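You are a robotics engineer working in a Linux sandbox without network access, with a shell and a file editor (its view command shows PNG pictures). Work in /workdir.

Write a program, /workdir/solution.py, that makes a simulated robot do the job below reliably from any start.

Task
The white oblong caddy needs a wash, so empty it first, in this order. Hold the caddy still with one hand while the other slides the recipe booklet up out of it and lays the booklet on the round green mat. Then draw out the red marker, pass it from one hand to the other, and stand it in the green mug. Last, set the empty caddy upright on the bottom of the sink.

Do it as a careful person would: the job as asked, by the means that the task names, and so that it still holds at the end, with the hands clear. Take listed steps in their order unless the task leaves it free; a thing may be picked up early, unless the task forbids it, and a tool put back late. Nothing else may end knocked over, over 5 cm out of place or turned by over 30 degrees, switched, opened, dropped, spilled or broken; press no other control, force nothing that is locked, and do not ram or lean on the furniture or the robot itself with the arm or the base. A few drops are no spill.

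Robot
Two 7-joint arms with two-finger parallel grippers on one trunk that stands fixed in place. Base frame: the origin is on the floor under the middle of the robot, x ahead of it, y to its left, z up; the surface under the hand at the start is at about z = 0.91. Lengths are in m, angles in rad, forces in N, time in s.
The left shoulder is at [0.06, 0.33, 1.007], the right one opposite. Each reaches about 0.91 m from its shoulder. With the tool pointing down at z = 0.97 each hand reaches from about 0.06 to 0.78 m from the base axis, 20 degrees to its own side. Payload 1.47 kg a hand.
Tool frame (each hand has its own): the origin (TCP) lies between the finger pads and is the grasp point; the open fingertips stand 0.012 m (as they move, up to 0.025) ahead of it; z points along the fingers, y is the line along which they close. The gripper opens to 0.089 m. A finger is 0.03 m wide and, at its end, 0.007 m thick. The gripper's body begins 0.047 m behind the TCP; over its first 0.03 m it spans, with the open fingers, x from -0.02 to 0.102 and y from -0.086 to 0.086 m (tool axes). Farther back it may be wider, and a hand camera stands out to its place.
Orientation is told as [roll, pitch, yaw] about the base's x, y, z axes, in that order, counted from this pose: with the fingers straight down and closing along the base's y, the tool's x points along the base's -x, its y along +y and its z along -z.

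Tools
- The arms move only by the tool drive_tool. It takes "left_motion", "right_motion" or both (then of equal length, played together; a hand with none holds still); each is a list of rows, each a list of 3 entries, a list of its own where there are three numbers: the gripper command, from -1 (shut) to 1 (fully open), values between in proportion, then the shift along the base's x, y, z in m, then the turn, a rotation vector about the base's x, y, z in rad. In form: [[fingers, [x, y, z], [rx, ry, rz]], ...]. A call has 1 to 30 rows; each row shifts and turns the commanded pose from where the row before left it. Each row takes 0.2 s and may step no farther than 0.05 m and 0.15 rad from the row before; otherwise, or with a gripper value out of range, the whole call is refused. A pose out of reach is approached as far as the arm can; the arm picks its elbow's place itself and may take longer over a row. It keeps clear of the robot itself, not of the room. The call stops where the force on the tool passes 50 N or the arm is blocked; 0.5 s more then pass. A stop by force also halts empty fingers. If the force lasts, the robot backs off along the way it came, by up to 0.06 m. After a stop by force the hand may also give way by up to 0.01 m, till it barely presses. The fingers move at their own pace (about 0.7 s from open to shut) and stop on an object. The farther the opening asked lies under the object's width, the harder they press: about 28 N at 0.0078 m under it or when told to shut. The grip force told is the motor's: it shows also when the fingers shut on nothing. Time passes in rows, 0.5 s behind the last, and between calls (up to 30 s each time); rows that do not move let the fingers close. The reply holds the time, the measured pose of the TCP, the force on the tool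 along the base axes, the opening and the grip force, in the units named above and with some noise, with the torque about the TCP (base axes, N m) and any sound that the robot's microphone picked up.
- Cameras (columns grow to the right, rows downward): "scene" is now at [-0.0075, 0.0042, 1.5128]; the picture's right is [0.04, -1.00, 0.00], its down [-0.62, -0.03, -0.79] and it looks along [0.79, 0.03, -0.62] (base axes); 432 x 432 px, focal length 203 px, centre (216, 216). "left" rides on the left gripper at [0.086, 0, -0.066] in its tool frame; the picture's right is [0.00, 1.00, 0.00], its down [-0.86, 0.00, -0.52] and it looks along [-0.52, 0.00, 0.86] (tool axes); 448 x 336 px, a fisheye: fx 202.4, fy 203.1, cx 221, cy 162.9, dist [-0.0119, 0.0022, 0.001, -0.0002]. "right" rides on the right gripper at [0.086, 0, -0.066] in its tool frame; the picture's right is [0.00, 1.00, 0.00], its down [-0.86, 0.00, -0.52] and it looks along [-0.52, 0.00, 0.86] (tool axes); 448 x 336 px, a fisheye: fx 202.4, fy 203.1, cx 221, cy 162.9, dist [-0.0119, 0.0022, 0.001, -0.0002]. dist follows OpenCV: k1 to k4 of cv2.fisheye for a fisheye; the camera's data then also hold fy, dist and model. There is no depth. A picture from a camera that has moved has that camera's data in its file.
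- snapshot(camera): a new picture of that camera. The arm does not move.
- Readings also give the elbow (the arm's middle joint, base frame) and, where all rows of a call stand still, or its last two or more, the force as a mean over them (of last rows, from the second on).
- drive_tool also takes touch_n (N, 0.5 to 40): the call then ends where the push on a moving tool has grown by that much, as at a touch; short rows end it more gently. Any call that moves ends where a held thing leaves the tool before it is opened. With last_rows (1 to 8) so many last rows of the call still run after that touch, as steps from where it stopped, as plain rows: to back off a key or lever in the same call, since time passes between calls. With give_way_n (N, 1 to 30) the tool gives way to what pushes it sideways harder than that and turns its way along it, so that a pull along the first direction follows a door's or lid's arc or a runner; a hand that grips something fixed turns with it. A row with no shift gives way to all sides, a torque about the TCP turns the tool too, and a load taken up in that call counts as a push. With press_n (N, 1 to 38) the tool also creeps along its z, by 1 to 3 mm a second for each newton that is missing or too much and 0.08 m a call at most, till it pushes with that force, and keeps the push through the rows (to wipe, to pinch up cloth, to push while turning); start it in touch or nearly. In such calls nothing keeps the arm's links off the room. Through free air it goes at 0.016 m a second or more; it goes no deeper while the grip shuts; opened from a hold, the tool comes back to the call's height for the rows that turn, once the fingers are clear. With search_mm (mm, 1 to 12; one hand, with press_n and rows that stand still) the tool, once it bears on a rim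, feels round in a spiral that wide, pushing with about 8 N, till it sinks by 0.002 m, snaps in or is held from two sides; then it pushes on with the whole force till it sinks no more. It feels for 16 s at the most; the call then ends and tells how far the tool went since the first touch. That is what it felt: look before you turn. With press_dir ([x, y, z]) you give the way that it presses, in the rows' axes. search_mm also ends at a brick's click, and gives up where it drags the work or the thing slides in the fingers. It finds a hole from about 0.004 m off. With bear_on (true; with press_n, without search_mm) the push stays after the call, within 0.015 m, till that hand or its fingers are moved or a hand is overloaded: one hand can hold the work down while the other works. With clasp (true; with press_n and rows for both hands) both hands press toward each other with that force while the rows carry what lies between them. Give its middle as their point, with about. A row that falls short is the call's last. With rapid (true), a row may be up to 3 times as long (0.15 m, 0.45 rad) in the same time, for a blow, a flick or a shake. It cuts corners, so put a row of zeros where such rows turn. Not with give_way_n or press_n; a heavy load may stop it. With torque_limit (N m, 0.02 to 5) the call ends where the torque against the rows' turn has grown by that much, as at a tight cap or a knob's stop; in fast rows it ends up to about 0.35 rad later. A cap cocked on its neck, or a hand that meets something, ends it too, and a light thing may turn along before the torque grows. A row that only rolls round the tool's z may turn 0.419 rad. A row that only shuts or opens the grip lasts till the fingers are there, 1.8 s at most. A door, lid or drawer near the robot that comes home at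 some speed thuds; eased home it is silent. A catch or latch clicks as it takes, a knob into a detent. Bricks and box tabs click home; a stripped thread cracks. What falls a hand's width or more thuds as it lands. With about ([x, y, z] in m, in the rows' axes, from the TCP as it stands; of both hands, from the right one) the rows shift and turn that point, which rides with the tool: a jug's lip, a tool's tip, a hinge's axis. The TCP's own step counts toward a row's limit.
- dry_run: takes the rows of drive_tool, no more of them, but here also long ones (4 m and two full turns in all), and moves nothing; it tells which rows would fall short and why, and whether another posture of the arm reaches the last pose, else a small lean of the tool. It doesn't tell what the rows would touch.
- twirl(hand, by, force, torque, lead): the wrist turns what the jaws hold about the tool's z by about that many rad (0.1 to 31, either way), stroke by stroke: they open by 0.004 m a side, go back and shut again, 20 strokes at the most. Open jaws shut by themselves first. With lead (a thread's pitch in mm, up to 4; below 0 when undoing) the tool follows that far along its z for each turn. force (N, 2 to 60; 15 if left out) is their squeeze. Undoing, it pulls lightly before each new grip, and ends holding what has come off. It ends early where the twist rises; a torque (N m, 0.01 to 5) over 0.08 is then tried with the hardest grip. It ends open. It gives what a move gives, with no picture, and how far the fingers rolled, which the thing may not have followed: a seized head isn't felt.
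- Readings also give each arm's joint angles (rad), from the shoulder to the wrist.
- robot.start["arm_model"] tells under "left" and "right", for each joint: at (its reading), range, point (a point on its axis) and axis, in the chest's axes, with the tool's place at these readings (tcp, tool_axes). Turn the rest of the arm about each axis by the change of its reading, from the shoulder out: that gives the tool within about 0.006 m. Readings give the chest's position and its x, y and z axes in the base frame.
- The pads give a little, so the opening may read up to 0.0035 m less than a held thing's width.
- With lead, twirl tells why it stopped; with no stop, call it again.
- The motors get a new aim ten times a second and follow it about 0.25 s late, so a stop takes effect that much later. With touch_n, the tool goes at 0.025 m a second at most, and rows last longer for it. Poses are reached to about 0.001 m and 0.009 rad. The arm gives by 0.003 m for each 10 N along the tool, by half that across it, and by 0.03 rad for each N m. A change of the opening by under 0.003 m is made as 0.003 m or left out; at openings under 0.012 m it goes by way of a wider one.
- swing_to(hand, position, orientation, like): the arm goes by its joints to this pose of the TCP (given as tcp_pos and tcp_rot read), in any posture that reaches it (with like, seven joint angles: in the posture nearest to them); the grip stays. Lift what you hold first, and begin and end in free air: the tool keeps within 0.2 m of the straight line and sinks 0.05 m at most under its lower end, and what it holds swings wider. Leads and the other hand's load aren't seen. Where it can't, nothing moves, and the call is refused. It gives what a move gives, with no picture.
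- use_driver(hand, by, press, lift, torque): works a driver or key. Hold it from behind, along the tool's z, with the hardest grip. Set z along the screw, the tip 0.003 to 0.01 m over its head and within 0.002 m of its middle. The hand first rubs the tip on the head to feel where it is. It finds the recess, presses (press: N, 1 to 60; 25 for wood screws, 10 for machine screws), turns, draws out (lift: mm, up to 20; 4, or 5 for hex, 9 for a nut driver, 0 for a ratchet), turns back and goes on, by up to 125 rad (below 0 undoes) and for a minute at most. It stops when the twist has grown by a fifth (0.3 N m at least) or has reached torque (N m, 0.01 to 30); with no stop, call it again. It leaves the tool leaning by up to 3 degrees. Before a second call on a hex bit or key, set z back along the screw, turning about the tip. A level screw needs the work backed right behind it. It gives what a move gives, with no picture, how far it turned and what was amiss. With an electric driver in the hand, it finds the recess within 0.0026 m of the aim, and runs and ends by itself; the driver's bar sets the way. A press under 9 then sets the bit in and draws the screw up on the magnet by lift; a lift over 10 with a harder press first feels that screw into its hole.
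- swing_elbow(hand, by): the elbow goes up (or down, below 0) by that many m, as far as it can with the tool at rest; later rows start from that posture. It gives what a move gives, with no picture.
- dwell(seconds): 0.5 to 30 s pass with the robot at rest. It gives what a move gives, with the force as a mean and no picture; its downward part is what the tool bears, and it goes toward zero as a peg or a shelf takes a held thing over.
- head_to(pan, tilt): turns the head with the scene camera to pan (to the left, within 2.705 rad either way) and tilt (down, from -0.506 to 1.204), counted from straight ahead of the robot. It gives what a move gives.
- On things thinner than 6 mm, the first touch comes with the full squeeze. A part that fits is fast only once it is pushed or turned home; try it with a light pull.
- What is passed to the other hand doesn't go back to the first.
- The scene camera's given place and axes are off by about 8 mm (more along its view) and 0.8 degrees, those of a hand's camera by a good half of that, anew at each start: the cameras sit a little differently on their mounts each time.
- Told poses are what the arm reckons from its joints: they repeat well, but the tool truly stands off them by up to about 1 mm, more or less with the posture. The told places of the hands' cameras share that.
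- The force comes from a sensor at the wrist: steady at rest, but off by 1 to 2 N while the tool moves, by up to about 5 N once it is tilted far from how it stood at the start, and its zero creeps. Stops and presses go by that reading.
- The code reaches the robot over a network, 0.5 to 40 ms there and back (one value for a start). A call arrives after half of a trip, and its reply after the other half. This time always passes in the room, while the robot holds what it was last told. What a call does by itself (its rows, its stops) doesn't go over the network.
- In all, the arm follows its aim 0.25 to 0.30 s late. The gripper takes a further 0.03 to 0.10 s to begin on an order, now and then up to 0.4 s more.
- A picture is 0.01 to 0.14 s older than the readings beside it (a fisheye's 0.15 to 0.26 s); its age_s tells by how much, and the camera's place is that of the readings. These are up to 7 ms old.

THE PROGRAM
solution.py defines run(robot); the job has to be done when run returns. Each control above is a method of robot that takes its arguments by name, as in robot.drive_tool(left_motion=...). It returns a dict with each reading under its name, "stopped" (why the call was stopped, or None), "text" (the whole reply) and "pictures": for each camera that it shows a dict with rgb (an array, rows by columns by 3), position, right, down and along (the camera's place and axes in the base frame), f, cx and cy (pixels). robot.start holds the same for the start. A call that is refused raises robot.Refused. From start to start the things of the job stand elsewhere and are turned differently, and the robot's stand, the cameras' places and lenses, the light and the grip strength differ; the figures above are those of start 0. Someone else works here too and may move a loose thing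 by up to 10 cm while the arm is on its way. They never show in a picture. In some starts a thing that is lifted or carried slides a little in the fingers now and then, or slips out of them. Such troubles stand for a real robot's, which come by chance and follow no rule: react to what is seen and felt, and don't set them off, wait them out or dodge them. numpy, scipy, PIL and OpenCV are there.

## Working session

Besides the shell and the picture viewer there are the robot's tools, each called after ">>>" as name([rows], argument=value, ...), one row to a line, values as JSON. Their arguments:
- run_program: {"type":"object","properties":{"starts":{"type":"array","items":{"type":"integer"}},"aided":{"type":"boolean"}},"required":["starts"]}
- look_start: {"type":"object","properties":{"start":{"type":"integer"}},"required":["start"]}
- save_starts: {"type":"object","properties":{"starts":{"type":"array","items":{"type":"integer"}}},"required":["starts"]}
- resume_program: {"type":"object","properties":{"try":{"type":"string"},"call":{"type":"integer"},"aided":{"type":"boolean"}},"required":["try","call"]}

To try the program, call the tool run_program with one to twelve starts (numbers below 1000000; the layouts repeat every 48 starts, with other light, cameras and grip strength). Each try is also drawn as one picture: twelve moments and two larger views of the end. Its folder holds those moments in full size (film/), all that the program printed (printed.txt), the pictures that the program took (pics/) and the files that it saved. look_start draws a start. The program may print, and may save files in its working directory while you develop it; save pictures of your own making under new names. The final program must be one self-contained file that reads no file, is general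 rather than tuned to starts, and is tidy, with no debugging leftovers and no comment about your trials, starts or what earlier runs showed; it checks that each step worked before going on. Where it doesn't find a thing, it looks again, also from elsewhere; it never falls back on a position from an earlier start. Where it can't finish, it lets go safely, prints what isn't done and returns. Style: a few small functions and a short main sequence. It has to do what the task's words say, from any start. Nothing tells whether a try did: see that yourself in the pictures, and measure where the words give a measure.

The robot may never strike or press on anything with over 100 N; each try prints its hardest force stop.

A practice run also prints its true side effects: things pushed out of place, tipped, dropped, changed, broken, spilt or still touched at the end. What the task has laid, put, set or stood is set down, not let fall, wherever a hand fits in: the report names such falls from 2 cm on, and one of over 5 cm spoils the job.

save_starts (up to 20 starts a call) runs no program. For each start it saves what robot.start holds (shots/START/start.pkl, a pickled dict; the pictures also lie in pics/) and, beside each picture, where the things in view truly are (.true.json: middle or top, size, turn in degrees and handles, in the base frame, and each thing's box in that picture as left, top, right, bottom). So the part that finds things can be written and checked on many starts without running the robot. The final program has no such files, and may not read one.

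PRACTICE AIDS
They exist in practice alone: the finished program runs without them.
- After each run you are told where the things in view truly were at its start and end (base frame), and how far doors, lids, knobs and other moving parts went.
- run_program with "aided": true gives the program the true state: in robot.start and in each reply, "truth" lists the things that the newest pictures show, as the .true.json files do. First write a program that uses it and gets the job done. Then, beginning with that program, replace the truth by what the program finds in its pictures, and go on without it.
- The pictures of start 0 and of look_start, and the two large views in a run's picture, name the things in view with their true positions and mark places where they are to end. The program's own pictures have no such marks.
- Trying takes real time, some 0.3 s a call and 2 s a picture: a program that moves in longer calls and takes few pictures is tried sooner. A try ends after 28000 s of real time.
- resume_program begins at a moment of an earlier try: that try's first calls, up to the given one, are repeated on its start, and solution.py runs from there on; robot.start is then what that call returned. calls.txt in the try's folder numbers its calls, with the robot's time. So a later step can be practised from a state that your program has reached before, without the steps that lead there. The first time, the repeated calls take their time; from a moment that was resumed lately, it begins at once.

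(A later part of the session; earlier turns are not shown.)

```bash
cd /workdir && cat src/c_things.py src/d_arm.py
```

```text
# ---------------------------------------------------------------- the things' shapes

TOP, SINK_FLOOR = 0.91, 0.74
CADDY = np.array([0.165, 0.058, 0.094])       # frame: under its middle, y toward the booklet
BOOKLET = np.array([0.105, 0.006, 0.205])     # frame: at its middle
MARKER_LENGTH, CAP_RADIUS = 0.134, 0.0075     # frame: on the cap's end, z toward the tail
MUG_RADIUS, MUG_HEIGHT, MUG_FLOOR = 0.039, 0.095, 0.007
MAT_RADIUS, MAT_HEIGHT = 0.0895, 0.006
BOWL = np.array([0.346, 0.436])               # the sink's frame lies over its middle
SLOT = 0.0138                                 # from the caddy's middle to that of its compartments
WIDTHS = {"caddy": CADDY[1], "booklet": BOOKLET[1], "marker": 0.014}
MARKER_IN_CADDY = shift(0.0708, -0.0147, 0.1228) @ turn(Y, 212)
OTHER_END = up(MARKER_LENGTH) @ turn(Y, 180)

BALLS = {
    "caddy": with_radius(grid(np.linspace(-0.075, 0.075, 5), (-0.021, 0.021), (0.008, 0.086)), 0.009),
    "booklet": with_radius(grid(np.linspace(-0.05, 0.05, 4), [0], np.linspace(-0.1, 0.1, 7)), 0.004),
    "marker": with_radius(grid([0], [0], np.linspace(0.007, 0.127, 9)), CAP_RADIUS),
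}


def booklet_in_slot(x, lean, z=0.006):
    """The booklet in the caddy's frame; inside the slot its foot lies at the side that it leans from."""
    return shift(x, SLOT - 0.009 * np.sign(lean) * (z < CADDY[2]), z) @ turn(X, -lean) @ up(BOOKLET[2] / 2)


def counter_margin(sink, points):
    """How far inside the edges of the wood beside the sink the points lie."""
    place = points[..., :2] - sink[:2, 3]
    return np.minimum(place - [-0.32, -0.83], [0.305, -0.268] - place).min(-1)


# An obstacle is a function that gives the distance of points from it.

def block(pose, size):
    into, half = inv(pose), np.asarray(size) / 2
    return lambda p: np.linalg.norm(np.maximum(abs(placed(into, p)) - half, 0), axis=-1)


def tube(pose, inner, outer, height):
    def distance(p):
        x, y, z = (p - pose[:3, 3]).T
        across = abs(np.hypot(x, y) - (inner + outer) / 2) - (outer - inner) / 2
        return np.hypot(np.maximum(across, 0), np.maximum(z - height, 0))
    return distance


def balls(spheres):
    return lambda p: (cdist(p, spheres[:, :3]) - spheres[:, 3]).min(1)


def room(sink):
    """The counter with the sink's bowl, the wall, the tap and the robot's own trunk."""
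    def counter(p):
        inside = (BOWL / 2 - 0.01 - abs(p[:, :2] - sink[:2, 3])).min(1)
        beside = np.hypot(np.maximum(inside, 0), np.maximum(p[:, 2] - TOP, 0))
        return np.minimum(beside, p[:, 2] - SINK_FLOOR)
    return [counter, lambda p: sink[0, 3] + 0.29 - p[:, 0],
            block(sink @ shift(0.15, 0, 0.295), (0.27, 0.05, 0.17)),
            block(sink @ shift(0.24, -0.025, 0.1), (0.09, 0.16, 0.22)),
            block(shift(-0.04, 0, 1.2), (0.12, 0.12, 1.0))]


def obstacle(name, pose):
    if name == "mug":
        body = tube(pose, MUG_RADIUS - 0.005, MUG_RADIUS + 0.001, MUG_HEIGHT)
        handle = tube(pose, MUG_RADIUS, 2 * MUG_RADIUS, MUG_HEIGHT - 0.008)
        return lambda p: np.minimum(body(p), handle(p))
    if name == "mat":
        return tube(pose, -MAT_RADIUS, MAT_RADIUS, MAT_HEIGHT)
    if name == "caddy":
        return block(pose @ shift(0, 0, CADDY[2] / 2), CADDY)
    if name == "booklet":
        return block(pose, BOOKLET)
    return balls(with_radius(placed(pose, BALLS[name][:, :3]), CAP_RADIUS))


# ---------------------------------------------------------------- the arms' model

OPEN = 0.089
CAMERA_IN_HAND = aimed((-0.518, 0, 0.855), (-0.855, 0, -0.518), (0.0865, 0, -0.0665))
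NO_LOAD = np.zeros((0, 4))
HAND_BODY = np.vstack([
    with_radius(grid((-0.006, 0.016), np.linspace(-0.04, 0.04, 5), [-0.061]), 0.016),
    with_radius(grid([0.003], (-0.022, 0.022), [-0.09]), 0.037),
    with_radius(grid([0], (-0.012, 0.012), (-0.125, -0.16)), 0.041),
    with_radius(grid([0], [0], (-0.21, -0.255)), 0.045),
    [[0.093, 0, -0.078, 0.024], [0.06, 0, -0.1, 0.013]]])


def tip_ahead(width):
    """How far the fingertips stand ahead of the TCP; they swing on links."""
    return np.sqrt(0.055 ** 2 - (width / 2 - 0.009) ** 2) - 0.030


def hand_balls(width):
    """Balls (x, y, z, radius) that fill the hand, in the tool frame."""
    half, tip = width / 2, tip_ahead(width)
    pad = grid((-0.011, 0, 0.011), [half + 0.0045], tip - np.array([0.004, 0.017, 0.031]))
    link = np.linspace([0, half + 0.013, tip - 0.045], [0, 0.053 + 0.56 * half, -0.04 - half / 2], 3)
    finger = np.vstack([with_radius(pad, 0.005), with_radius(link, 0.012)])
    return np.vstack([finger, finger * [1, -1, 1, 1], HAND_BODY])


def load_of(name, held):
    return with_radius(placed(held, BALLS[name][:, :3]), BALLS[name][:, 3])


def dread(gap, scale):
    """A cost that grows as a gap closes, and is infinite once it has."""
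    return np.where(gap > 0, (scale / (np.maximum(gap, 0) + scale / 3)) ** 2, np.inf)


class Arm:
    """Kinematics and outline of one arm; q is a stack of joint angles."""
    RADII = np.array([0.07, 0.07, 0.085, 0.065, 0.06, 0.06, 0.06, 0.06, 0.048, 0.048, 0.05])

    def __init__(self, side, start):
        model, chest = start["arm_model"][side], shift(start["chest position"])
        chest[:3, :3] = np.transpose(start["chest axes"])
        self.side, self.zero, self.limits = side, np.array(model["at"]), np.array(model["range"])
        self.points = placed(chest, model["point"])
        axes = np.array(model["axis"]) @ chest[:3, :3].T
        self.axes = axes / np.linalg.norm(axes, axis=1, keepdims=True)
        self.tool = chest @ aimed(model["tool_axes"][2], model["tool_axes"][1], model["tcp"])
        self.twists = np.zeros((7, 4, 4))
        self.twists[:, :3, :3] = np.cross(np.eye(3), self.axes[:, None])
        self.twists[:, :3, 3] = np.cross(self.points, self.axes)
        self.sign, self.opening = 1 if side == "left" else -1, OPEN
        self.engaged = False                  # whether the hand is in among things
        self.holds, self.held, self.load = None, None, NO_LOAD
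        self.read(start)

    def read(self, reply):
        self.q = np.array(reply[self.side + "_joint angles"])
        self.width = reply[self.side + "_width"]
        self.pose = shift(reply[self.side + "_tcp_pos"])
        self.pose[:3, :3] = Rotation.from_euler("xyz", reply[self.side + "_tcp_rot"]).as_matrix() * [-1, 1, -1]

    def clamped(self, name, pose):
        """A thing's pose in the tool frame, once the fingers have squared and centred it."""
        if name == "marker":
            pose = min(pose, pose @ OTHER_END, key=lambda end: np.linalg.norm(end[:3, 3] - self.pose[:3, 3]))
            pose = aimed(pose[:3, 2], self.pose[:3, 1], pose[:3, 3])
        grip = inv(pose) @ self.pose
        return inv(aimed(grip[:3, 2] * [1, 0, 1], Y * np.sign(grip[1, 1]), grip[:3, 3] * [1, 0, 1]))

    def hold(self, name, pose):
        self.holds, self.held = name, self.clamped(name, pose)
        self.load = load_of(name, self.held)

    def chain(self, q):
        """Points on the joints' axes, the axes, and the tool's pose."""
        angle = (q - self.zero)[..., None, None]
        links = np.eye(4) + np.sin(angle) * self.twists + (1 - np.cos(angle)) * (self.twists @ self.twists)
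        for j in range(1, 7):
            links[:, j] = links[:, j - 1] @ links[:, j]
        points = (links[..., :3, :3] @ self.points[..., None])[..., 0] + links[..., :3, 3]
        return points, (links[..., :3, :3] @ self.axes[..., None])[..., 0], links[:, 6] @ self.tool

    def toward(self, q, goal, rounds=2, damping=1e-5):
        """Least joint motion toward the goal poses, as the robot makes it, and what is left to go."""
        for _ in range(rounds):
            points, axes, tool = self.chain(q)
            jacobian = np.concatenate([np.cross(axes, tool[:, None, :3, 3] - points), axes], 2)
            error = step_between(tool, goal)
            normal = jacobian.swapaxes(1, 2) @ jacobian + damping * np.eye(6)
            change = (jacobian @ np.linalg.solve(normal, error[..., None]))[..., 0]
            q = q + change / np.maximum(1, abs(change).max(1, keepdims=True) / 0.5)
        return q, np.linalg.norm(error, axis=1)

    def outline(self, q, width, load=NO_LOAD):
        """Centres and radii of the balls that fill the arm, the hand and what it holds."""
        points, axes, tool = self.chain(q)
        shoulder, elbow, wrist = points[:, 1], points[:, 3], points[:, 4]
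        forearm = axes[:, 4] * np.sum((elbow - wrist) * axes[:, 4], 1, keepdims=True)
        links = [shoulder + t * (elbow - shoulder) for t in (0.4, 0.7, 1)]
        links += [wrist + t * forearm for t in (0.9, 0.72, 0.54, 0.36, 0.2)]
        links += [wrist + t * axes[:, 5] for t in (-0.04, 0.04, 0)]
        hand = np.vstack([hand_balls(width), load])
        return (np.concatenate([np.stack(links, 1), placed(tool, hand[:, :3])], 1),
                np.concatenate([self.RADII, hand[:, 3]]))

    def spheres(self, q=None, width=None, load=NO_LOAD):
        centres, radii = self.outline((self.q if q is None else q)[None], width or self.width, load)
        return with_radius(centres[0], radii)

    def strain(self, q, width, load, obstacles, margin):
        """Cost of postures: nearness to obstacles, to itself, to joint ends and to full stretch."""
        centres, radii = self.outline(q, width, load)
        flat, links = centres.reshape(-1, 3), len(self.RADII)
        padded = radii + 0.008 * (np.arange(len(radii)) < links)
        cost = sum(dread((o(flat).reshape(len(q), -1) - padded).min(1) - margin, 0.012) for o in obstacles)
        own = np.linalg.norm(centres[:, links:, None] - centres[:, None, :6], axis=-1)
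        cost += dread((own - radii[links:, None] - radii[:6]).min((1, 2)), 0.012)
        cost += dread(np.minimum(q - self.limits[:, 0], self.limits[:, 1] - q) - 0.1, 0.15).sum(1)
        return cost + dread(q[:, 3] - 0.6, 0.15) + 60 * np.maximum(1.22 - centres[:, 2, 2], 0) ** 2
```

```bash
cd /workdir && cat src/e_plan.py src/f_ways.py
```

```text
# ---------------------------------------------------------------- planning

# One straight piece of a move, for each way of doing it: end poses, opening, load and obstacles.
Leg = namedtuple("Leg", "poses width load obstacles")
SEEDS = grid([0], [0], [0], [1.6], (-1.3, 0, 1.3), [1.3], (-2, 0, 2))


def follow(arm, q, poses, leg, margin, grace=0):
    """Rehearse paths (steps x ways of poses) from postures q; give their costs and end postures.

    The first steps of grace may be spent on getting out of a tight spot.
    """
    q, cost = q.copy(), np.zeros(len(q))
    for k, goal in enumerate(poses):
        live = np.flatnonzero(np.isfinite(cost))
        if not len(live):
            break
        moved, miss = arm.toward(q[live], goal[live], 3)
        strain = arm.strain(moved, leg.width, leg.load, leg.obstacles, margin)
        strain = np.minimum(strain, 10 + 5 * k) if k < grace else strain
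        strain[(miss > 0.004) | (abs(moved - q[live]).max(1) > 0.6)] = np.inf
        q[live], cost[live] = moved, np.maximum(cost[live], strain)
    return cost, q


def rehearse(arm, q, legs, ways):
    """Cost of running through the legs from postures q, and the postures after each leg."""
    total, postures, here = np.zeros(len(q)), [], legs[0].poses[ways]
    for leg in legs:
        live = np.flatnonzero(np.isfinite(total))
        q = q.copy()
        if len(live):
            step = step_between(here[live], leg.poses[ways[live]])
            count = int(np.linalg.norm(step[:, :3], axis=1).max() / 0.02) + 1
            poses = [stepped(here[live], step * (k + 1) / count) for k in range(count)]
            cost, q[live] = follow(arm, q[live], poses, leg, 0.001)
            total[live] += cost
        here = leg.poses[ways]
        postures.append(q)
    return total, np.stack(postures, 1)


def rank(arm, legs, bias=0):
    """The ways that can be done, best first: their indices, costs and postures."""
    goals = legs[0].poses
    near = np.linalg.norm(placed(goals, [[0, 0, -0.247]])[:, 0] - arm.points[1], axis=1) < 0.72
    ways = np.repeat(np.flatnonzero(near), len(SEEDS) + 1)
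    if not len(ways):
        return ways, np.zeros(0), np.zeros((0, len(legs), 7))
    q = np.tile(np.vstack([arm.q, SEEDS]), (near.sum(), 1))
    heading = goals[ways, :3, 3] - 0.2 * goals[ways, :3, 2] - arm.points[1]
    q[:, 0] = np.arctan2(heading[:, 1], heading[:, 0]) * arm.axes[0, 2]
    q[::len(SEEDS) + 1] = arm.q
    q, miss = arm.toward(q, goals[ways], 16, 1e-3)
    q = (q + np.pi) % (2 * np.pi) - np.pi
    keep = np.flatnonzero(miss < 0.01)
    keep = keep[np.unique(np.column_stack([ways, np.round(q[:, 4:] / 1.2)])[keep], axis=0, return_index=True)[1]]
    cost, postures = rehearse(arm, q[keep], legs, ways[keep])
    cost += np.broadcast_to(bias, len(goals))[ways[keep]]
    order = np.argsort(cost)[:np.isfinite(cost).sum()]
    return ways[keep][order], cost[order], postures[order]


def routes(arm, goals, rng):
    """Joint paths (steps x routes) from the present posture to the goals, arching up at random."""
    ends = [np.broadcast_to(arm.q, goals.shape), goals]
    wild = rng.uniform(0, 1, (len(goals), 1)) ** 2
    bends = []
    for q in ends:
        rise = np.zeros((len(q), 6))
        rise[:, :3] = wild * rng.normal([-0.1, 0, 0.2], 0.12, (len(q), 3))
        lifted = arm.toward(q, stepped(arm.chain(q)[2], rise), 2, 1e-2)[0]
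        bends.append(lifted + wild * rng.normal(0, 0.25, q.shape))
    t = np.linspace(0, 1, 37)[1:, None, None]
    return (1 - t) ** 3 * ends[0] + 3 * t * (1 - t) * ((1 - t) * bends[0] + t * bends[1]) + t ** 3 * ends[1]


def plan(arm, legs, rng, bias, outlook, risk):
    """Choose a way and a free path to its first pose.

    outlook(way, postures) prices what is to follow a way, and risk(poses) prices paths.
    """
    ways, cost, postures = rank(arm, legs, bias)
    extra = np.broadcast_to(bias, len(legs[0].poses)).astype(float)
    if outlook:
        firsts = np.sort(np.unique(ways, return_index=True)[1])[:30]
        later = np.full(len(extra), np.inf)
        later[ways[firsts]] = [outlook(ways[k], postures[k]) for k in firsts]
        cost, extra = cost + later[ways], extra + later
    cost = cost + 0.3 * np.linalg.norm(postures[:, 0] - arm.q, axis=1)
    order = np.argsort(cost)[:np.isfinite(cost).sum()]
    best, result = np.inf, None
    DBG.note("ways", len(ways), len(order), cost.min(initial=np.inf).round(1))
    tight = np.isinf(arm.strain(arm.q[None], *legs[0][1:], 0.008)[0])
    for attempt in range(4 if len(order) else 0):
        picks = np.resize(order[:12 * (attempt + 1)], 144)
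        joints = routes(arm, postures[picks, 0], rng)
        poses = np.array([arm.chain(q)[2] for q in joints])
        poses[-1] = legs[0].poses[ways[picks]]
        total, q = follow(arm, np.tile(arm.q, (len(picks), 1)), poses, legs[0], 0.006, 6 * tight)
        total += 0.3 * np.linalg.norm(np.diff(joints, axis=0), axis=2).sum(0) + extra[ways[picks]] + risk(poses)
        live = np.flatnonzero(np.isfinite(total))
        total[live] += rehearse(arm, q[live], legs, ways[picks[live]])[0]
        k = np.argmin(total)
        if total[k] < best:
            best, result = total[k], (ways[picks[k]], poses[:, k], total[k])
        if best < cost[order[0]] + 3:
            break
    return result


# ---------------------------------------------------------------- ways to grip and to set down

def both_rolls(grips):
    return np.array([grip @ turn(Z, roll) for grip in grips for roll in (0, 180)])


def slanted(lean, x, z):
    """A grip at (x, 0, z) that closes along y and comes from above, leaning toward +x."""
    return shift(x, 0, z) @ turn(Y, 180 + lean)


def on_marker(about, depth, lean, tip):
    """A grip whose axis crosses the marker at a depth under the cap's end, this far ahead of the TCP."""
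    return turn(Z, about) @ up(depth) @ turn(Y, lean) @ back(tip)


HOLDS = both_rolls(slanted(end * lean, end * 0.062, z)
                   for end, lean, z in product((1, -1), range(10, 75, 8), (0.06, 0.08)))
DRAGS = both_rolls(shift(end * 0.073, 0, 0.075) @ turn(Z, skew) @ turn(Y, 180 + end * lean)
                   for end, lean, skew in product((1, -1), range(10, 75, 16), range(-24, 25, 12)))
CARRIES = both_rolls(slanted(lean, 0.0005 * lean, 0.075) for lean in range(-45, 46, 15))
BOOKLET_GRIPS = both_rolls(
    [slanted(lean, x, 0.092) for lean, x in product(range(-30, 31, 15), (-0.03, 0, 0.03))]
    + [slanted(side * lean, side * 0.04, 0.08) for side, lean in product((1, -1), range(45, 91, 15))])
CAP_GRIPS = both_rolls(on_marker(about, 0.01 - lean / 15000, lean, 0.014)
                       for about, lean in product(range(0, 360, 30), (15, 35, 55)))
CROSS_GRIPS = both_rolls(end @ on_marker(about, 0.013, 90, 0.0195) for end, about in product((HERE, OTHER_END), (0, 180)))


def lay_ways(mat, held):
    """Tool poses that stand the held booklet's far edge on the mat, so that it will lie centred."""
    reach = placed(held, grid(*np.outer(BOOKLET / 2, (-1, 1))))[:, 2].max()
    poses = [mat @ turn(Z, heading) @ shift(reach - held[2, 3], 0, MAT_HEIGHT) @ turn(Y, 90 + pitch)
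             @ turn(Z, roll) @ shift(-held[0, 3], 0, -reach)
             for heading, pitch, roll in product(range(0, 360, 15), (40, 46), (90, -90))]
    return np.array(poses), reach


def let_down(standing, reach, opening, share=1.0):
    """The tool's pose when the booklet's near edge has ridden the lower finger that share of the way down."""
    along, across = standing[:3, 2], standing[:3, 1] * np.sign(standing[2, 1])
    foot, level = standing[:3, 3] + reach * along, along * [1, 1, 0] / np.hypot(*along[:2])
    lowest = TOP + MAT_HEIGHT + 0.004 + 0.008 * across[2] - tip_ahead(opening) * along[2]
    first = np.arcsin(-along[2]) - opening / 2 / reach
    angle = first + share * (np.arcsin((lowest - foot[2]) / reach) - first)
    pose = standing.copy()
    pose[:3, 3] = foot + reach * (np.sin(angle) * Z - np.cos(angle) * level) + across * opening / 2
    return pose


def mug_ways(mug, held):
    """Tool poses that stand the held marker on the mug's floor, its top a little beyond the middle."""
    toward = -np.sign(held[0, 2])
    return np.array([mug @ turn(Z, heading) @ shift(0.004 * toward, 0, MUG_FLOOR + 0.001)
                     @ turn(Y, 180 + lean * toward) @ back(MARKER_LENGTH) @ inv(held)
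                     for heading, lean in product(range(0, 360, 15), (-5, 0, 5))])


def sink_spots(sink):
    """Places for the caddy on the sink's floor that leave the drain free."""
    spots = [shift(x, y, SINK_FLOOR - TOP) @ turn(Z, yaw)
             for x, y, yaw in product((-0.075, -0.045, -0.01), (-0.115, -0.08, 0.08, 0.115), range(0, 360, 15))]
    return np.array([sink @ s for s in spots if block(s, CADDY)(np.array([[0.023, 0, s[2, 3]]]))[0] > 0.05])


def counter_spots(sink, caddy):
    """Places for the caddy that lie wholly on the wood beside the sink."""
    spots = np.array([shift(x, y, TOP) @ turn(Z, yaw) @ shift(-caddy[:3, 3]) @ caddy
                      for x, y, yaw in product(np.arange(0.4, 0.6, 0.04), np.arange(-0.15, 0.1, 0.05),
                                               range(-60, 61, 30))])
    return spots[counter_margin(sink, placed(spots, BALLS["caddy"][:, :3])).min(1) > 0.035]
```

```bash
cd /workdir && cat src/g_see.py src/h_find.py
```

```text
# ---------------------------------------------------------------- matching shapes to pictures

WOOD = np.array([172.0, 140.0, 100.0])        # the counter's colour in white light
WEIGHTS = {"red": 2.5, "shade": 0.6}          # how much an edge of that colour tells, if not 1


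def ramp(value, zero, one):
    return np.clip((value - zero) / (one - zero), 0, 1)


def colour_maps(rgb):
    """How much each pixel of a white-balanced picture has of each colour."""
    r, g, b = np.log(cv2.GaussianBlur(np.float32(rgb), (0, 0), 0.6) + 8).transpose(2, 0, 1)
    green, bright = ramp(g - r, -0.05, 0.4), ramp(g, 4.3, 4.6) * ramp(g - b, 0.6, 0.9)
    return {"bare": ramp(r - g, 0.2, 0.04), "black": ramp(np.exp(np.maximum(r, g)), 110, 45),
            "pale": ramp(0.5 * (r - b) + 1.3 * np.maximum(r - g, 0), 0.55, 0.1) * ramp(g - r, 0.4, 0.1),
            "red": ramp(r - g, 0.3, 0.9) * ramp(g - b, 0.55, 0.35), "shade": -(r + g + b) / 3,
            "lime": green * bright, "green": green * (1 - bright * ramp(g - b, 0.9, 1.2))}


def prism(colour, pose, outline, height):
    """A convex part as short pieces of its edges: both ends, and the normals of the two faces there."""
    low = np.column_stack([outline, np.zeros(len(outline))])
    after, top = np.roll(low, -1, 0), height * Z
    sides, pieces = np.cross(after - low, top), []
    for a, b, side, next_side in zip(low, after, sides, np.roll(sides, -1, 0)):
        edges = [(b + top, a + top, Z), (a, b, -Z), (b, b + top, next_side)]
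        for start, end, other in edges if height else edges[:1]:
            marks = np.linspace(start, end, int(np.linalg.norm(end - start) / 0.016) + 2)
            pieces += [[*ends, side, other] for ends in zip(marks, marks[1:])]
    return moved(pose, [(colour, np.array(pieces))])


def moved(pose, shape):
    return [(colour, pieces @ pose[:3, :3].T + np.outer([1, 1, 0, 0], pose[:3, 3])) for colour, pieces in shape]


def cuboid(colour, pose, size):
    return prism(colour, pose, np.array([[1, 1], [-1, 1], [-1, -1], [1, -1]]) * size[:2] / 2, size[2])


def cylinder(colour, pose, radius, height, sides=24):
    angles = np.arange(sides) * 2 * np.pi / sides
    return prism(colour, pose, radius * np.column_stack([np.cos(angles), np.sin(angles)]), height)


SHAPES = {
    "sink": cuboid("bare", shift(0.0325, 0, 0), np.array([0.515, 0.536, 0.003])),
    "mat": cylinder("lime", HERE, MAT_RADIUS, MAT_HEIGHT, 40),
    "mug": cylinder("green", HERE, MUG_RADIUS, MUG_HEIGHT) + cylinder("pale", up(MUG_HEIGHT), MUG_RADIUS - 0.002, 0),
    "caddy": sum((cuboid("shade", shift(x, y, CADDY[2]), np.array([length, 0.0245, 0]))
                  for x, y, length in ((0, SLOT, 0.159), (-0.044, -SLOT, 0.071), (0.037, -SLOT, 0.085))),
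                 cuboid("pale", HERE, CADDY)),
    "booklet": cuboid("pale", up(-BOOKLET[2] / 2), BOOKLET),
    "marker": cylinder("red", HERE, CAP_RADIUS - 0.0005, MARKER_LENGTH, 8),
}


class View:
    """One picture, ready for shapes to be matched against it."""

    def __init__(self, picture, mount=HERE):
        self.picture, self.slopes = picture, {}
        self.pose = aimed(picture["along"], picture["down"], picture["position"]) @ mount
        self.size = picture["rgb"].shape[1::-1]

    def pixels(self, local):
        """Where points given in the camera's frame appear."""
        p, across = self.picture, np.hypot(local[..., 0], local[..., 1]) + 1e-9
        angle = np.arctan2(across, local[..., 2])
        if "dist" in p:
            radius = angle * np.polyval([*p["dist"][::-1], 1], angle ** 2)
        else:
            radius = np.tan(np.minimum(angle, 1.5))
        return local[..., :2] * (radius / across)[..., None] * [p["f"], p.get("fy", p["f"])] + [p["cx"], p["cy"]]

    @staticmethod
    def sample(image, pixels):
        """An image's values at the pixels, and zero outside it."""
        spots = np.resize(np.float32(pixels), (len(pixels) // 1000 + 1, 1000, 2))
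        return cv2.remap(image, spots, None, cv2.INTER_LINEAR).reshape(len(spots) * 1000, -1)[:len(pixels)]

    def tint(self):
        """The camera's colour cast, told by the wood that fills most of the counter."""
        counter = grid(np.arange(0.4, 0.8, 0.01), np.arange(-0.45, 0.1, 0.01), [TOP])
        seen = self.sample(self.picture["rgb"], self.pixels(placed(inv(self.pose), counter)))
        return np.median(seen[seen[:, 0] > 1.1 * seen[:, 1]], 0) / WOOD

    def prepare(self, tint, robot):
        """Sort the colours, and note how far one sees before the robot's balls or the lens's rim."""
        p = self.picture
        self.maps = colour_maps(p["rgb"] / tint)
        x, y = np.meshgrid(*[(np.arange(1.5, n, 4) - c) / p["f"] for n, c in zip(self.size, (p["cx"], p["cy"]))])
        radius = np.hypot(x, y) + 1e-9
        angle = radius if "dist" in p else np.arctan(radius)
        rays = np.dstack([np.sin(angle) * x / radius, np.sin(angle) * y / radius, np.cos(angle)])
        centres, radii = placed(inv(self.pose), robot[:, :3]), robot[:, 3]
        far = np.linalg.norm(centres, axis=1)
        hit = (rays @ centres.T > np.sqrt(np.maximum(far ** 2 - (radii + 0.002) ** 2, 0))) & (far > radii + 0.015)
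        depth = np.where(hit, far, 9).min(2) * (angle < 1.06)
        self.depth = cv2.resize(np.float32(depth), self.size, interpolation=cv2.INTER_NEAREST)
        return self

    def colour_at(self, colour, points):
        """Which points are in sight, and how much of the colour there is near those."""
        local = placed(inv(self.pose), points)
        pixels = self.pixels(local)
        seen = self.sample(self.depth, pixels)[:, 0] > np.linalg.norm(local, axis=1)
        near = cv2.blur(cv2.dilate(self.maps[colour], np.ones((5, 5))), (5, 5))
        return seen, seen * self.sample(near, pixels)[:, 0]

    def slope(self, colour, blur):
        """Gradients (down, right) of a colour and of shade, scaled so that a full step peaks at 1."""
        if (colour, blur) not in self.slopes:
            layers = [d * (self.depth > 0) for name in (colour, "shade") for d in np.gradient(self.maps[name])]
            scale = 2.5 * float(np.hypot(blur, 1.2))
            self.slopes[colour, blur] = scale * cv2.GaussianBlur(np.float32(np.dstack(layers)), (0, 0), blur)
        return self.slopes[colour, blur]

    def match(self, shape, poses, blur):
        """For each pose, how much of the shape's outline (pixels) is in sight, and how much is borne out."""
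        local, seen, borne = inv(self.pose) @ poses, np.zeros(len(poses)), np.zeros(len(poses))
        eyes = -(local[:, None, :3, 3] @ local[:, :3, :3])[:, 0]
        blur = np.clip(blur * self.picture["f"] / np.median(np.linalg.norm(eyes, axis=1)), 1.2, 14)
        blur = 1.2 ** round(np.log(blur) / np.log(1.2))
        for colour, pieces in shape:
            faces = [eyes @ pieces[:, k].T > np.sum(pieces[:, 0] * pieces[:, k], 1) for k in (2, 3)]
            pose, piece = np.nonzero(faces[0] != faces[1])
            ends = placed(local[pose], pieces[piece, :2])
            a, b = self.pixels(ends).swapaxes(0, 1)
            free = self.sample(self.depth, (a + b) / 2)[:, 0] > np.linalg.norm(ends[:, 0], axis=1)
            free &= ends[..., 2].min(1) > 0.035
            inward = (b - a) * [-1, 1] * (free * np.where(faces[0][pose, piece], 1, -1))[:, None]
            length = np.linalg.norm(inward, axis=1)
            step, shade = np.einsum("nmk,nk->mn", self.sample(self.slope(colour, blur), (a + b) / 2).reshape(-1, 2, 2), inward)
            if colour == "pale":
                step = np.maximum(step, 0) + np.minimum(0.4 * abs(shade), 0.3 * length)
            seen += np.bincount(pose, length, len(poses))
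            borne += np.bincount(pose, WEIGHTS.get(colour, 1) * step, len(poses))
        return seen, borne


Fit = namedtuple("Fit", "pose score support")
PROBES = np.array([[0, 0, 0], [0.05, 0, 0], [0, 0, 0.08]])


def apart(poses, pose):
    return np.linalg.norm(placed(poses, PROBES) - placed(pose, PROBES), axis=-1).mean(-1)


def fit(views, shape, poses, freedom, rng, before=None, blur=0.014):
    """The pose, near one of those given, at which the shape matches the views best.

    freedom tells how freely it may shift and turn along its own axes. What the views leave open
    stays as it was before, or else as low as it can.
    """
    def rate(poses, blur):
        seen, borne = np.sum([view.match(shape, poses, blur) for view in views], 0)
        change = 0.01 if before is None else np.minimum(apart(poses, before), 0.01)
        return borne - 0.12 * seen - 3000 * change - 150 * (poses[:, 2, 3] - TOP), borne / (seen + 20)
    order = np.argsort(-rate(poses, blur)[0])[:400]
    cells = np.round(placed(poses[order], PROBES[1:]).reshape(-1, 6) / 0.05)
    poses = poses[order[np.sort(np.unique(cells, axis=0, return_index=True)[1])]]
    for count, share in ((12, 1), (6, 0.55), (3, 0.28), (2, 0.14)):
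        poses = poses[:count]
        for spread in (0.6, 0.35, 0.2):
            steps = rng.normal(0, spread * share * blur, (len(poses), 40, 6)) * freedom
            steps[:, 0] = 0
            tries = np.repeat(poses, 40, 0) @ stepped(HERE, steps.reshape(-1, 6))
            scores = rate(tries, share * blur)[0].reshape(-1, 40)
            poses = tries[(scores.argmax(1) + 40 * np.arange(len(poses)))[np.argsort(-scores.max(1))]]
    return Fit(poses[0], *np.ravel(rate(poses[:1], 0.004)))


def mount_error(view, shape, pose, freedom, blur, rng):
    """How a camera sits off its told place, from where it shows a shape whose pose is known."""
    tries = pose @ stepped(HERE, grid(*[np.linspace(-0.012, 0.012, 7)] * 3, [0], [0], [0]))
    seen = fit([view], shape, tries, freedom, rng, blur=blur).pose
    DBG.note("mount", np.round(step_between(pose, seen) * 1000, 1))
    return inv(view.pose) @ pose @ inv(seen) @ view.pose


def finger_shape(width):
    half, tip = width / 2, tip_ahead(width) - 0.003
    side = np.array([[half, tip - 0.034], [half + 0.009, tip - 0.034], [half + 0.006, tip], [half, tip]])
    finger = prism("black", aimed(X, Z, (-0.015, 0, 0)), side, 0.03)
    return moved(shift(0.001, 0, 0), finger + moved(turn(Z, 180), finger))


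# ---------------------------------------------------------------- finding the things

CAMERAS = ("scene", "left", "right")
SLIDES, SWIVELS = np.array([1, 1, 0, 0, 0, 0]), np.array([1, 1, 0, 0, 0, 14])
PIVOTS, ROLLS = np.array([1, 0, 1, 0, 12, 0]), np.array([0.7, 0.7, 0.7, 10, 10, 0])
LEANS, LIES = np.array([0.35, 0.35, 0.35, 5, 5, 2]), np.array([1, 0.3, 1, 3, 10, 3])
LEAST_SUPPORT = {"sink": 0.2, "mat": 0.28, "mug": 0.28, "caddy": 0.22, "booklet": 0.42, "marker": 0.45}
NEAR = 0.14


def look(job):
    """A new view from each camera."""
    robot, views = np.vstack([arm.spheres() for arm in job.arms]), []
    for camera in CAMERAS:
        view = View(DBG.pic(job, camera, job.robot.snapshot(camera=camera))["pictures"][camera], job.mounts[camera])
        if camera not in job.tints:
            job.tints[camera] = view.tint()
        views.append(view.prepare(job.tints[camera], robot))
    return views


def showing(views, colour, points, count, least=0.5):
    """Those of the points that show the colour best, in the least number of views or more."""
    seen, shown = np.sum([view.colour_at(colour, points) for view in views], 0)
    order = np.argsort(-(shown + 0.3 * (len(views) - seen)))
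    return points[order[shown[order] > least][:count]]


def spread(points, turns):
    return (np.array([shift(point) for point in points]).reshape(-1, 1, 4, 4) @ np.array(turns)).reshape(-1, 4, 4)


def guesses(job, views, name, near):
    """Stacks of poses that the thing may be close to, each with how freely those may vary."""
    if name == "sink":
        return [(spread(grid(np.arange(0.3, 0.9, 0.03), np.arange(-0.1, 0.7, 0.03), [TOP]), [HERE]), SLIDES)]
    floor = job.floor()[near(job.floor())]
    counter, yaws = floor[floor[:, 2] == TOP], [turn(Z, yaw) for yaw in range(0, 360, 24)]
    if name in ("mat", "mug"):
        return [(spread(counter, [HERE]), SLIDES)]
    if name == "caddy":
        bowl = floor[(floor[:, 2] < TOP) & (not job.stowed)][::2]
        return [(spread(showing(views, "pale", part + 0.05 * Z, 200) - 0.05 * Z, yaws), SWIVELS) for part in (counter, bowl)]
    if name == "marker":
        pocket = [shift(0.037, -SLOT, 0) @ turn(Z, yaw) @ shift(-0.037, SLOT, 0) @ MARKER_IN_CADDY @ back(out)
                  for yaw, out in product((0, 180), (0, 0.04, 0.08))]
        space = (floor[:, None] + np.arange(0.007, 0.15, 0.012)[:, None] * Z).reshape(-1, 3)
        lies = [yaw @ turn(Y, tilt) @ back(depth) for yaw, tilt, depth in product(yaws, (90, 120, 150), (0.015, 0.067))]
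        return [(job.at["caddy"] @ pocket, ROLLS), (spread(showing(views, "red", space, 40), lies), ROLLS)]
    slot = [booklet_in_slot(x, lean) for x, lean in product((-0.02, 0, 0.02), (-11, 11))]
    flat = spread(showing(views, "pale", floor + 0.006 * Z, 200), [yaw @ turn(X, 90) for yaw in yaws[:8]])
    return [(job.at["caddy"] @ slot, LEANS), (flat, LIES)]


def sticking_out(shape, pose, caddy):
    """The shape without the pieces that would lie inside the caddy."""
    inside = obstacle("caddy", caddy)
    return [(colour, pieces[inside(placed(pose, pieces[:, 0])) > 0]) for colour, pieces in shape]


def shape_of(job, name, pose):
    if name == "caddy":
        contents = [sticking_out(moved(at, SHAPES[thing]), HERE, HERE) for thing, at in job.stowed.items()]
        return sum(contents, SHAPES[name])
    return sticking_out(SHAPES[name], pose, job.at["caddy"]) if name == "booklet" else SHAPES[name]


def search(job, views, name, within):
    """The thing's pose as the views show it, within a distance of its last place; or None."""
    def near(points):
        return np.linalg.norm(points[:, :2] - job.at.get(name, HERE)[:2, 3], axis=1) < (within if name in job.at else np.inf)
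    before = job.at.get(name)
    stacks = [(poses[near(poses[:, :3, 3])], freedom) for poses, freedom in guesses(job, views, name, near)]
    if name in job.at:
        stacks.append((before[None], stacks[0][1]))
    fits = [fit(views, shape_of(job, name, poses[0]), poses, freedom, job.rng, before) for poses, freedom in stacks if len(poses)]
    DBG.found(job, name, within, fits, max(fits, key=lambda found: found.score, default=None))
    for found in sorted(fits, key=lambda found: -found.score):
        if found.support > LEAST_SUPPORT[name] * (0.5 if found.pose[2, 3] < TOP - 0.1 else 1):
            return found.pose
    return None


def locate(job, name, views=None):
    """Find the thing anew, looking again from elsewhere where need be."""
    places = [job.at[name][:3, 3] if name in job.at else (0.6, 0, TOP), (0.6, -0.25, TOP), (0.6, 0.2, TOP)]
    for place, within in zip([None, *places], (NEAR, 2 * NEAR, np.inf, np.inf)):
        if place is not None:
            look_from_elsewhere(job, place)
        pose = search(job, views if views and place is None else look(job), name, within)
        if pose is not None:
            return job.note(name, pose)
    raise Trouble(f"the {name} is not to be seen")


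def look_from_elsewhere(job, target):
    heading = np.arctan2(target[1], target[0]) + job.rng.uniform(-0.15, 0.15)
    job.robot.head_to(pan=float(heading), tilt=0.75)
    for arm in job.arms:
        if not arm.engaged:
            eyes = [*target[:2], TOP] + job.rng.uniform((-0.3, 0, 0.25), (0, 0.3, 0.42), (8, 3)) * [1, arm.sign, 1]
            with suppress(OutOfReach):
                watch(job, arm, eyes, target)


def watch(job, arm, eyes, target):
    """Bring the hand's camera to one of these places, aimed at the target."""
    poses = np.array([aimed(target - eye, Y, eye) @ turn(Z, roll) @ inv(CAMERA_IN_HAND)
                      for eye, roll in product(eyes, range(0, 360, 45))])
    job.travel(arm, [Leg(poses, arm.width if arm.holds else OPEN, arm.load, job.obstacles(arm))])


def park(job, arm):
    watch(job, arm, grid((0.22, 0.28), (0.24 * arm.sign, 0.31 * arm.sign), [1.36]), np.array([0.58, 0.1 * arm.sign - 0.03, TOP]))


def notice_changes(job, views, but=None):
    """Find anew those things on the counter that are plainly no longer where they were."""
    for name in ("mat", "mug", "caddy"):
        if name in job.at and name != but:
            seen, borne = np.sum([view.match(shape_of(job, name, None), job.at[name][None], 0.005) for view in views], 0)
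            DBG.note("check", name, round(seen[0]), round(borne[0] / (seen[0] + 1), 2))
            if borne < LEAST_SUPPORT[name] * (seen - 50) and (pose := search(job, views, name, NEAR)) is not None:
                job.note(name, pose)


def measure_in_hand(job, arm, views):
    """See how the held thing sits between the fingers by now."""
    before = arm.pose @ arm.held
    found = fit(views, SHAPES[arm.holds], before[None], PIVOTS, job.rng, before, 0.01)
    DBG.found(job, arm.holds, 0, [found], found)
    if found.support > LEAST_SUPPORT[arm.holds]:
        arm.hold(arm.holds, found.pose)


def survey(job):
    """Move the hands out of the way, calibrate the cameras and find everything."""
    job.robot.head_to(pan=0.0, tilt=0.75)
    for arm in job.arms:
        park(job, arm)
    for arm, view in zip(job.arms, look(job)[1:]):
        view.depth[:] = 9
        job.mounts[arm.side] = mount_error(view, finger_shape(arm.width), arm.pose, np.array([1, 1, 1, 0, 0, 0]), 0.003, job.rng)
    views = look(job)
    for name in ("sink", "caddy", "mat", "mug"):
        locate(job, name, views)
    middle = shift(0.6, 0, TOP)
    scene = sum((moved(inv(middle) @ job.at[name], shape_of(job, name, None)) for name in ("sink", "caddy", "mat", "mug")), [])
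    job.mounts["scene"] = mount_error(views[0], scene, middle, np.array([1, 1, 1, 2, 2, 2]), 0.01, job.rng)
    job.unexplored = []
```

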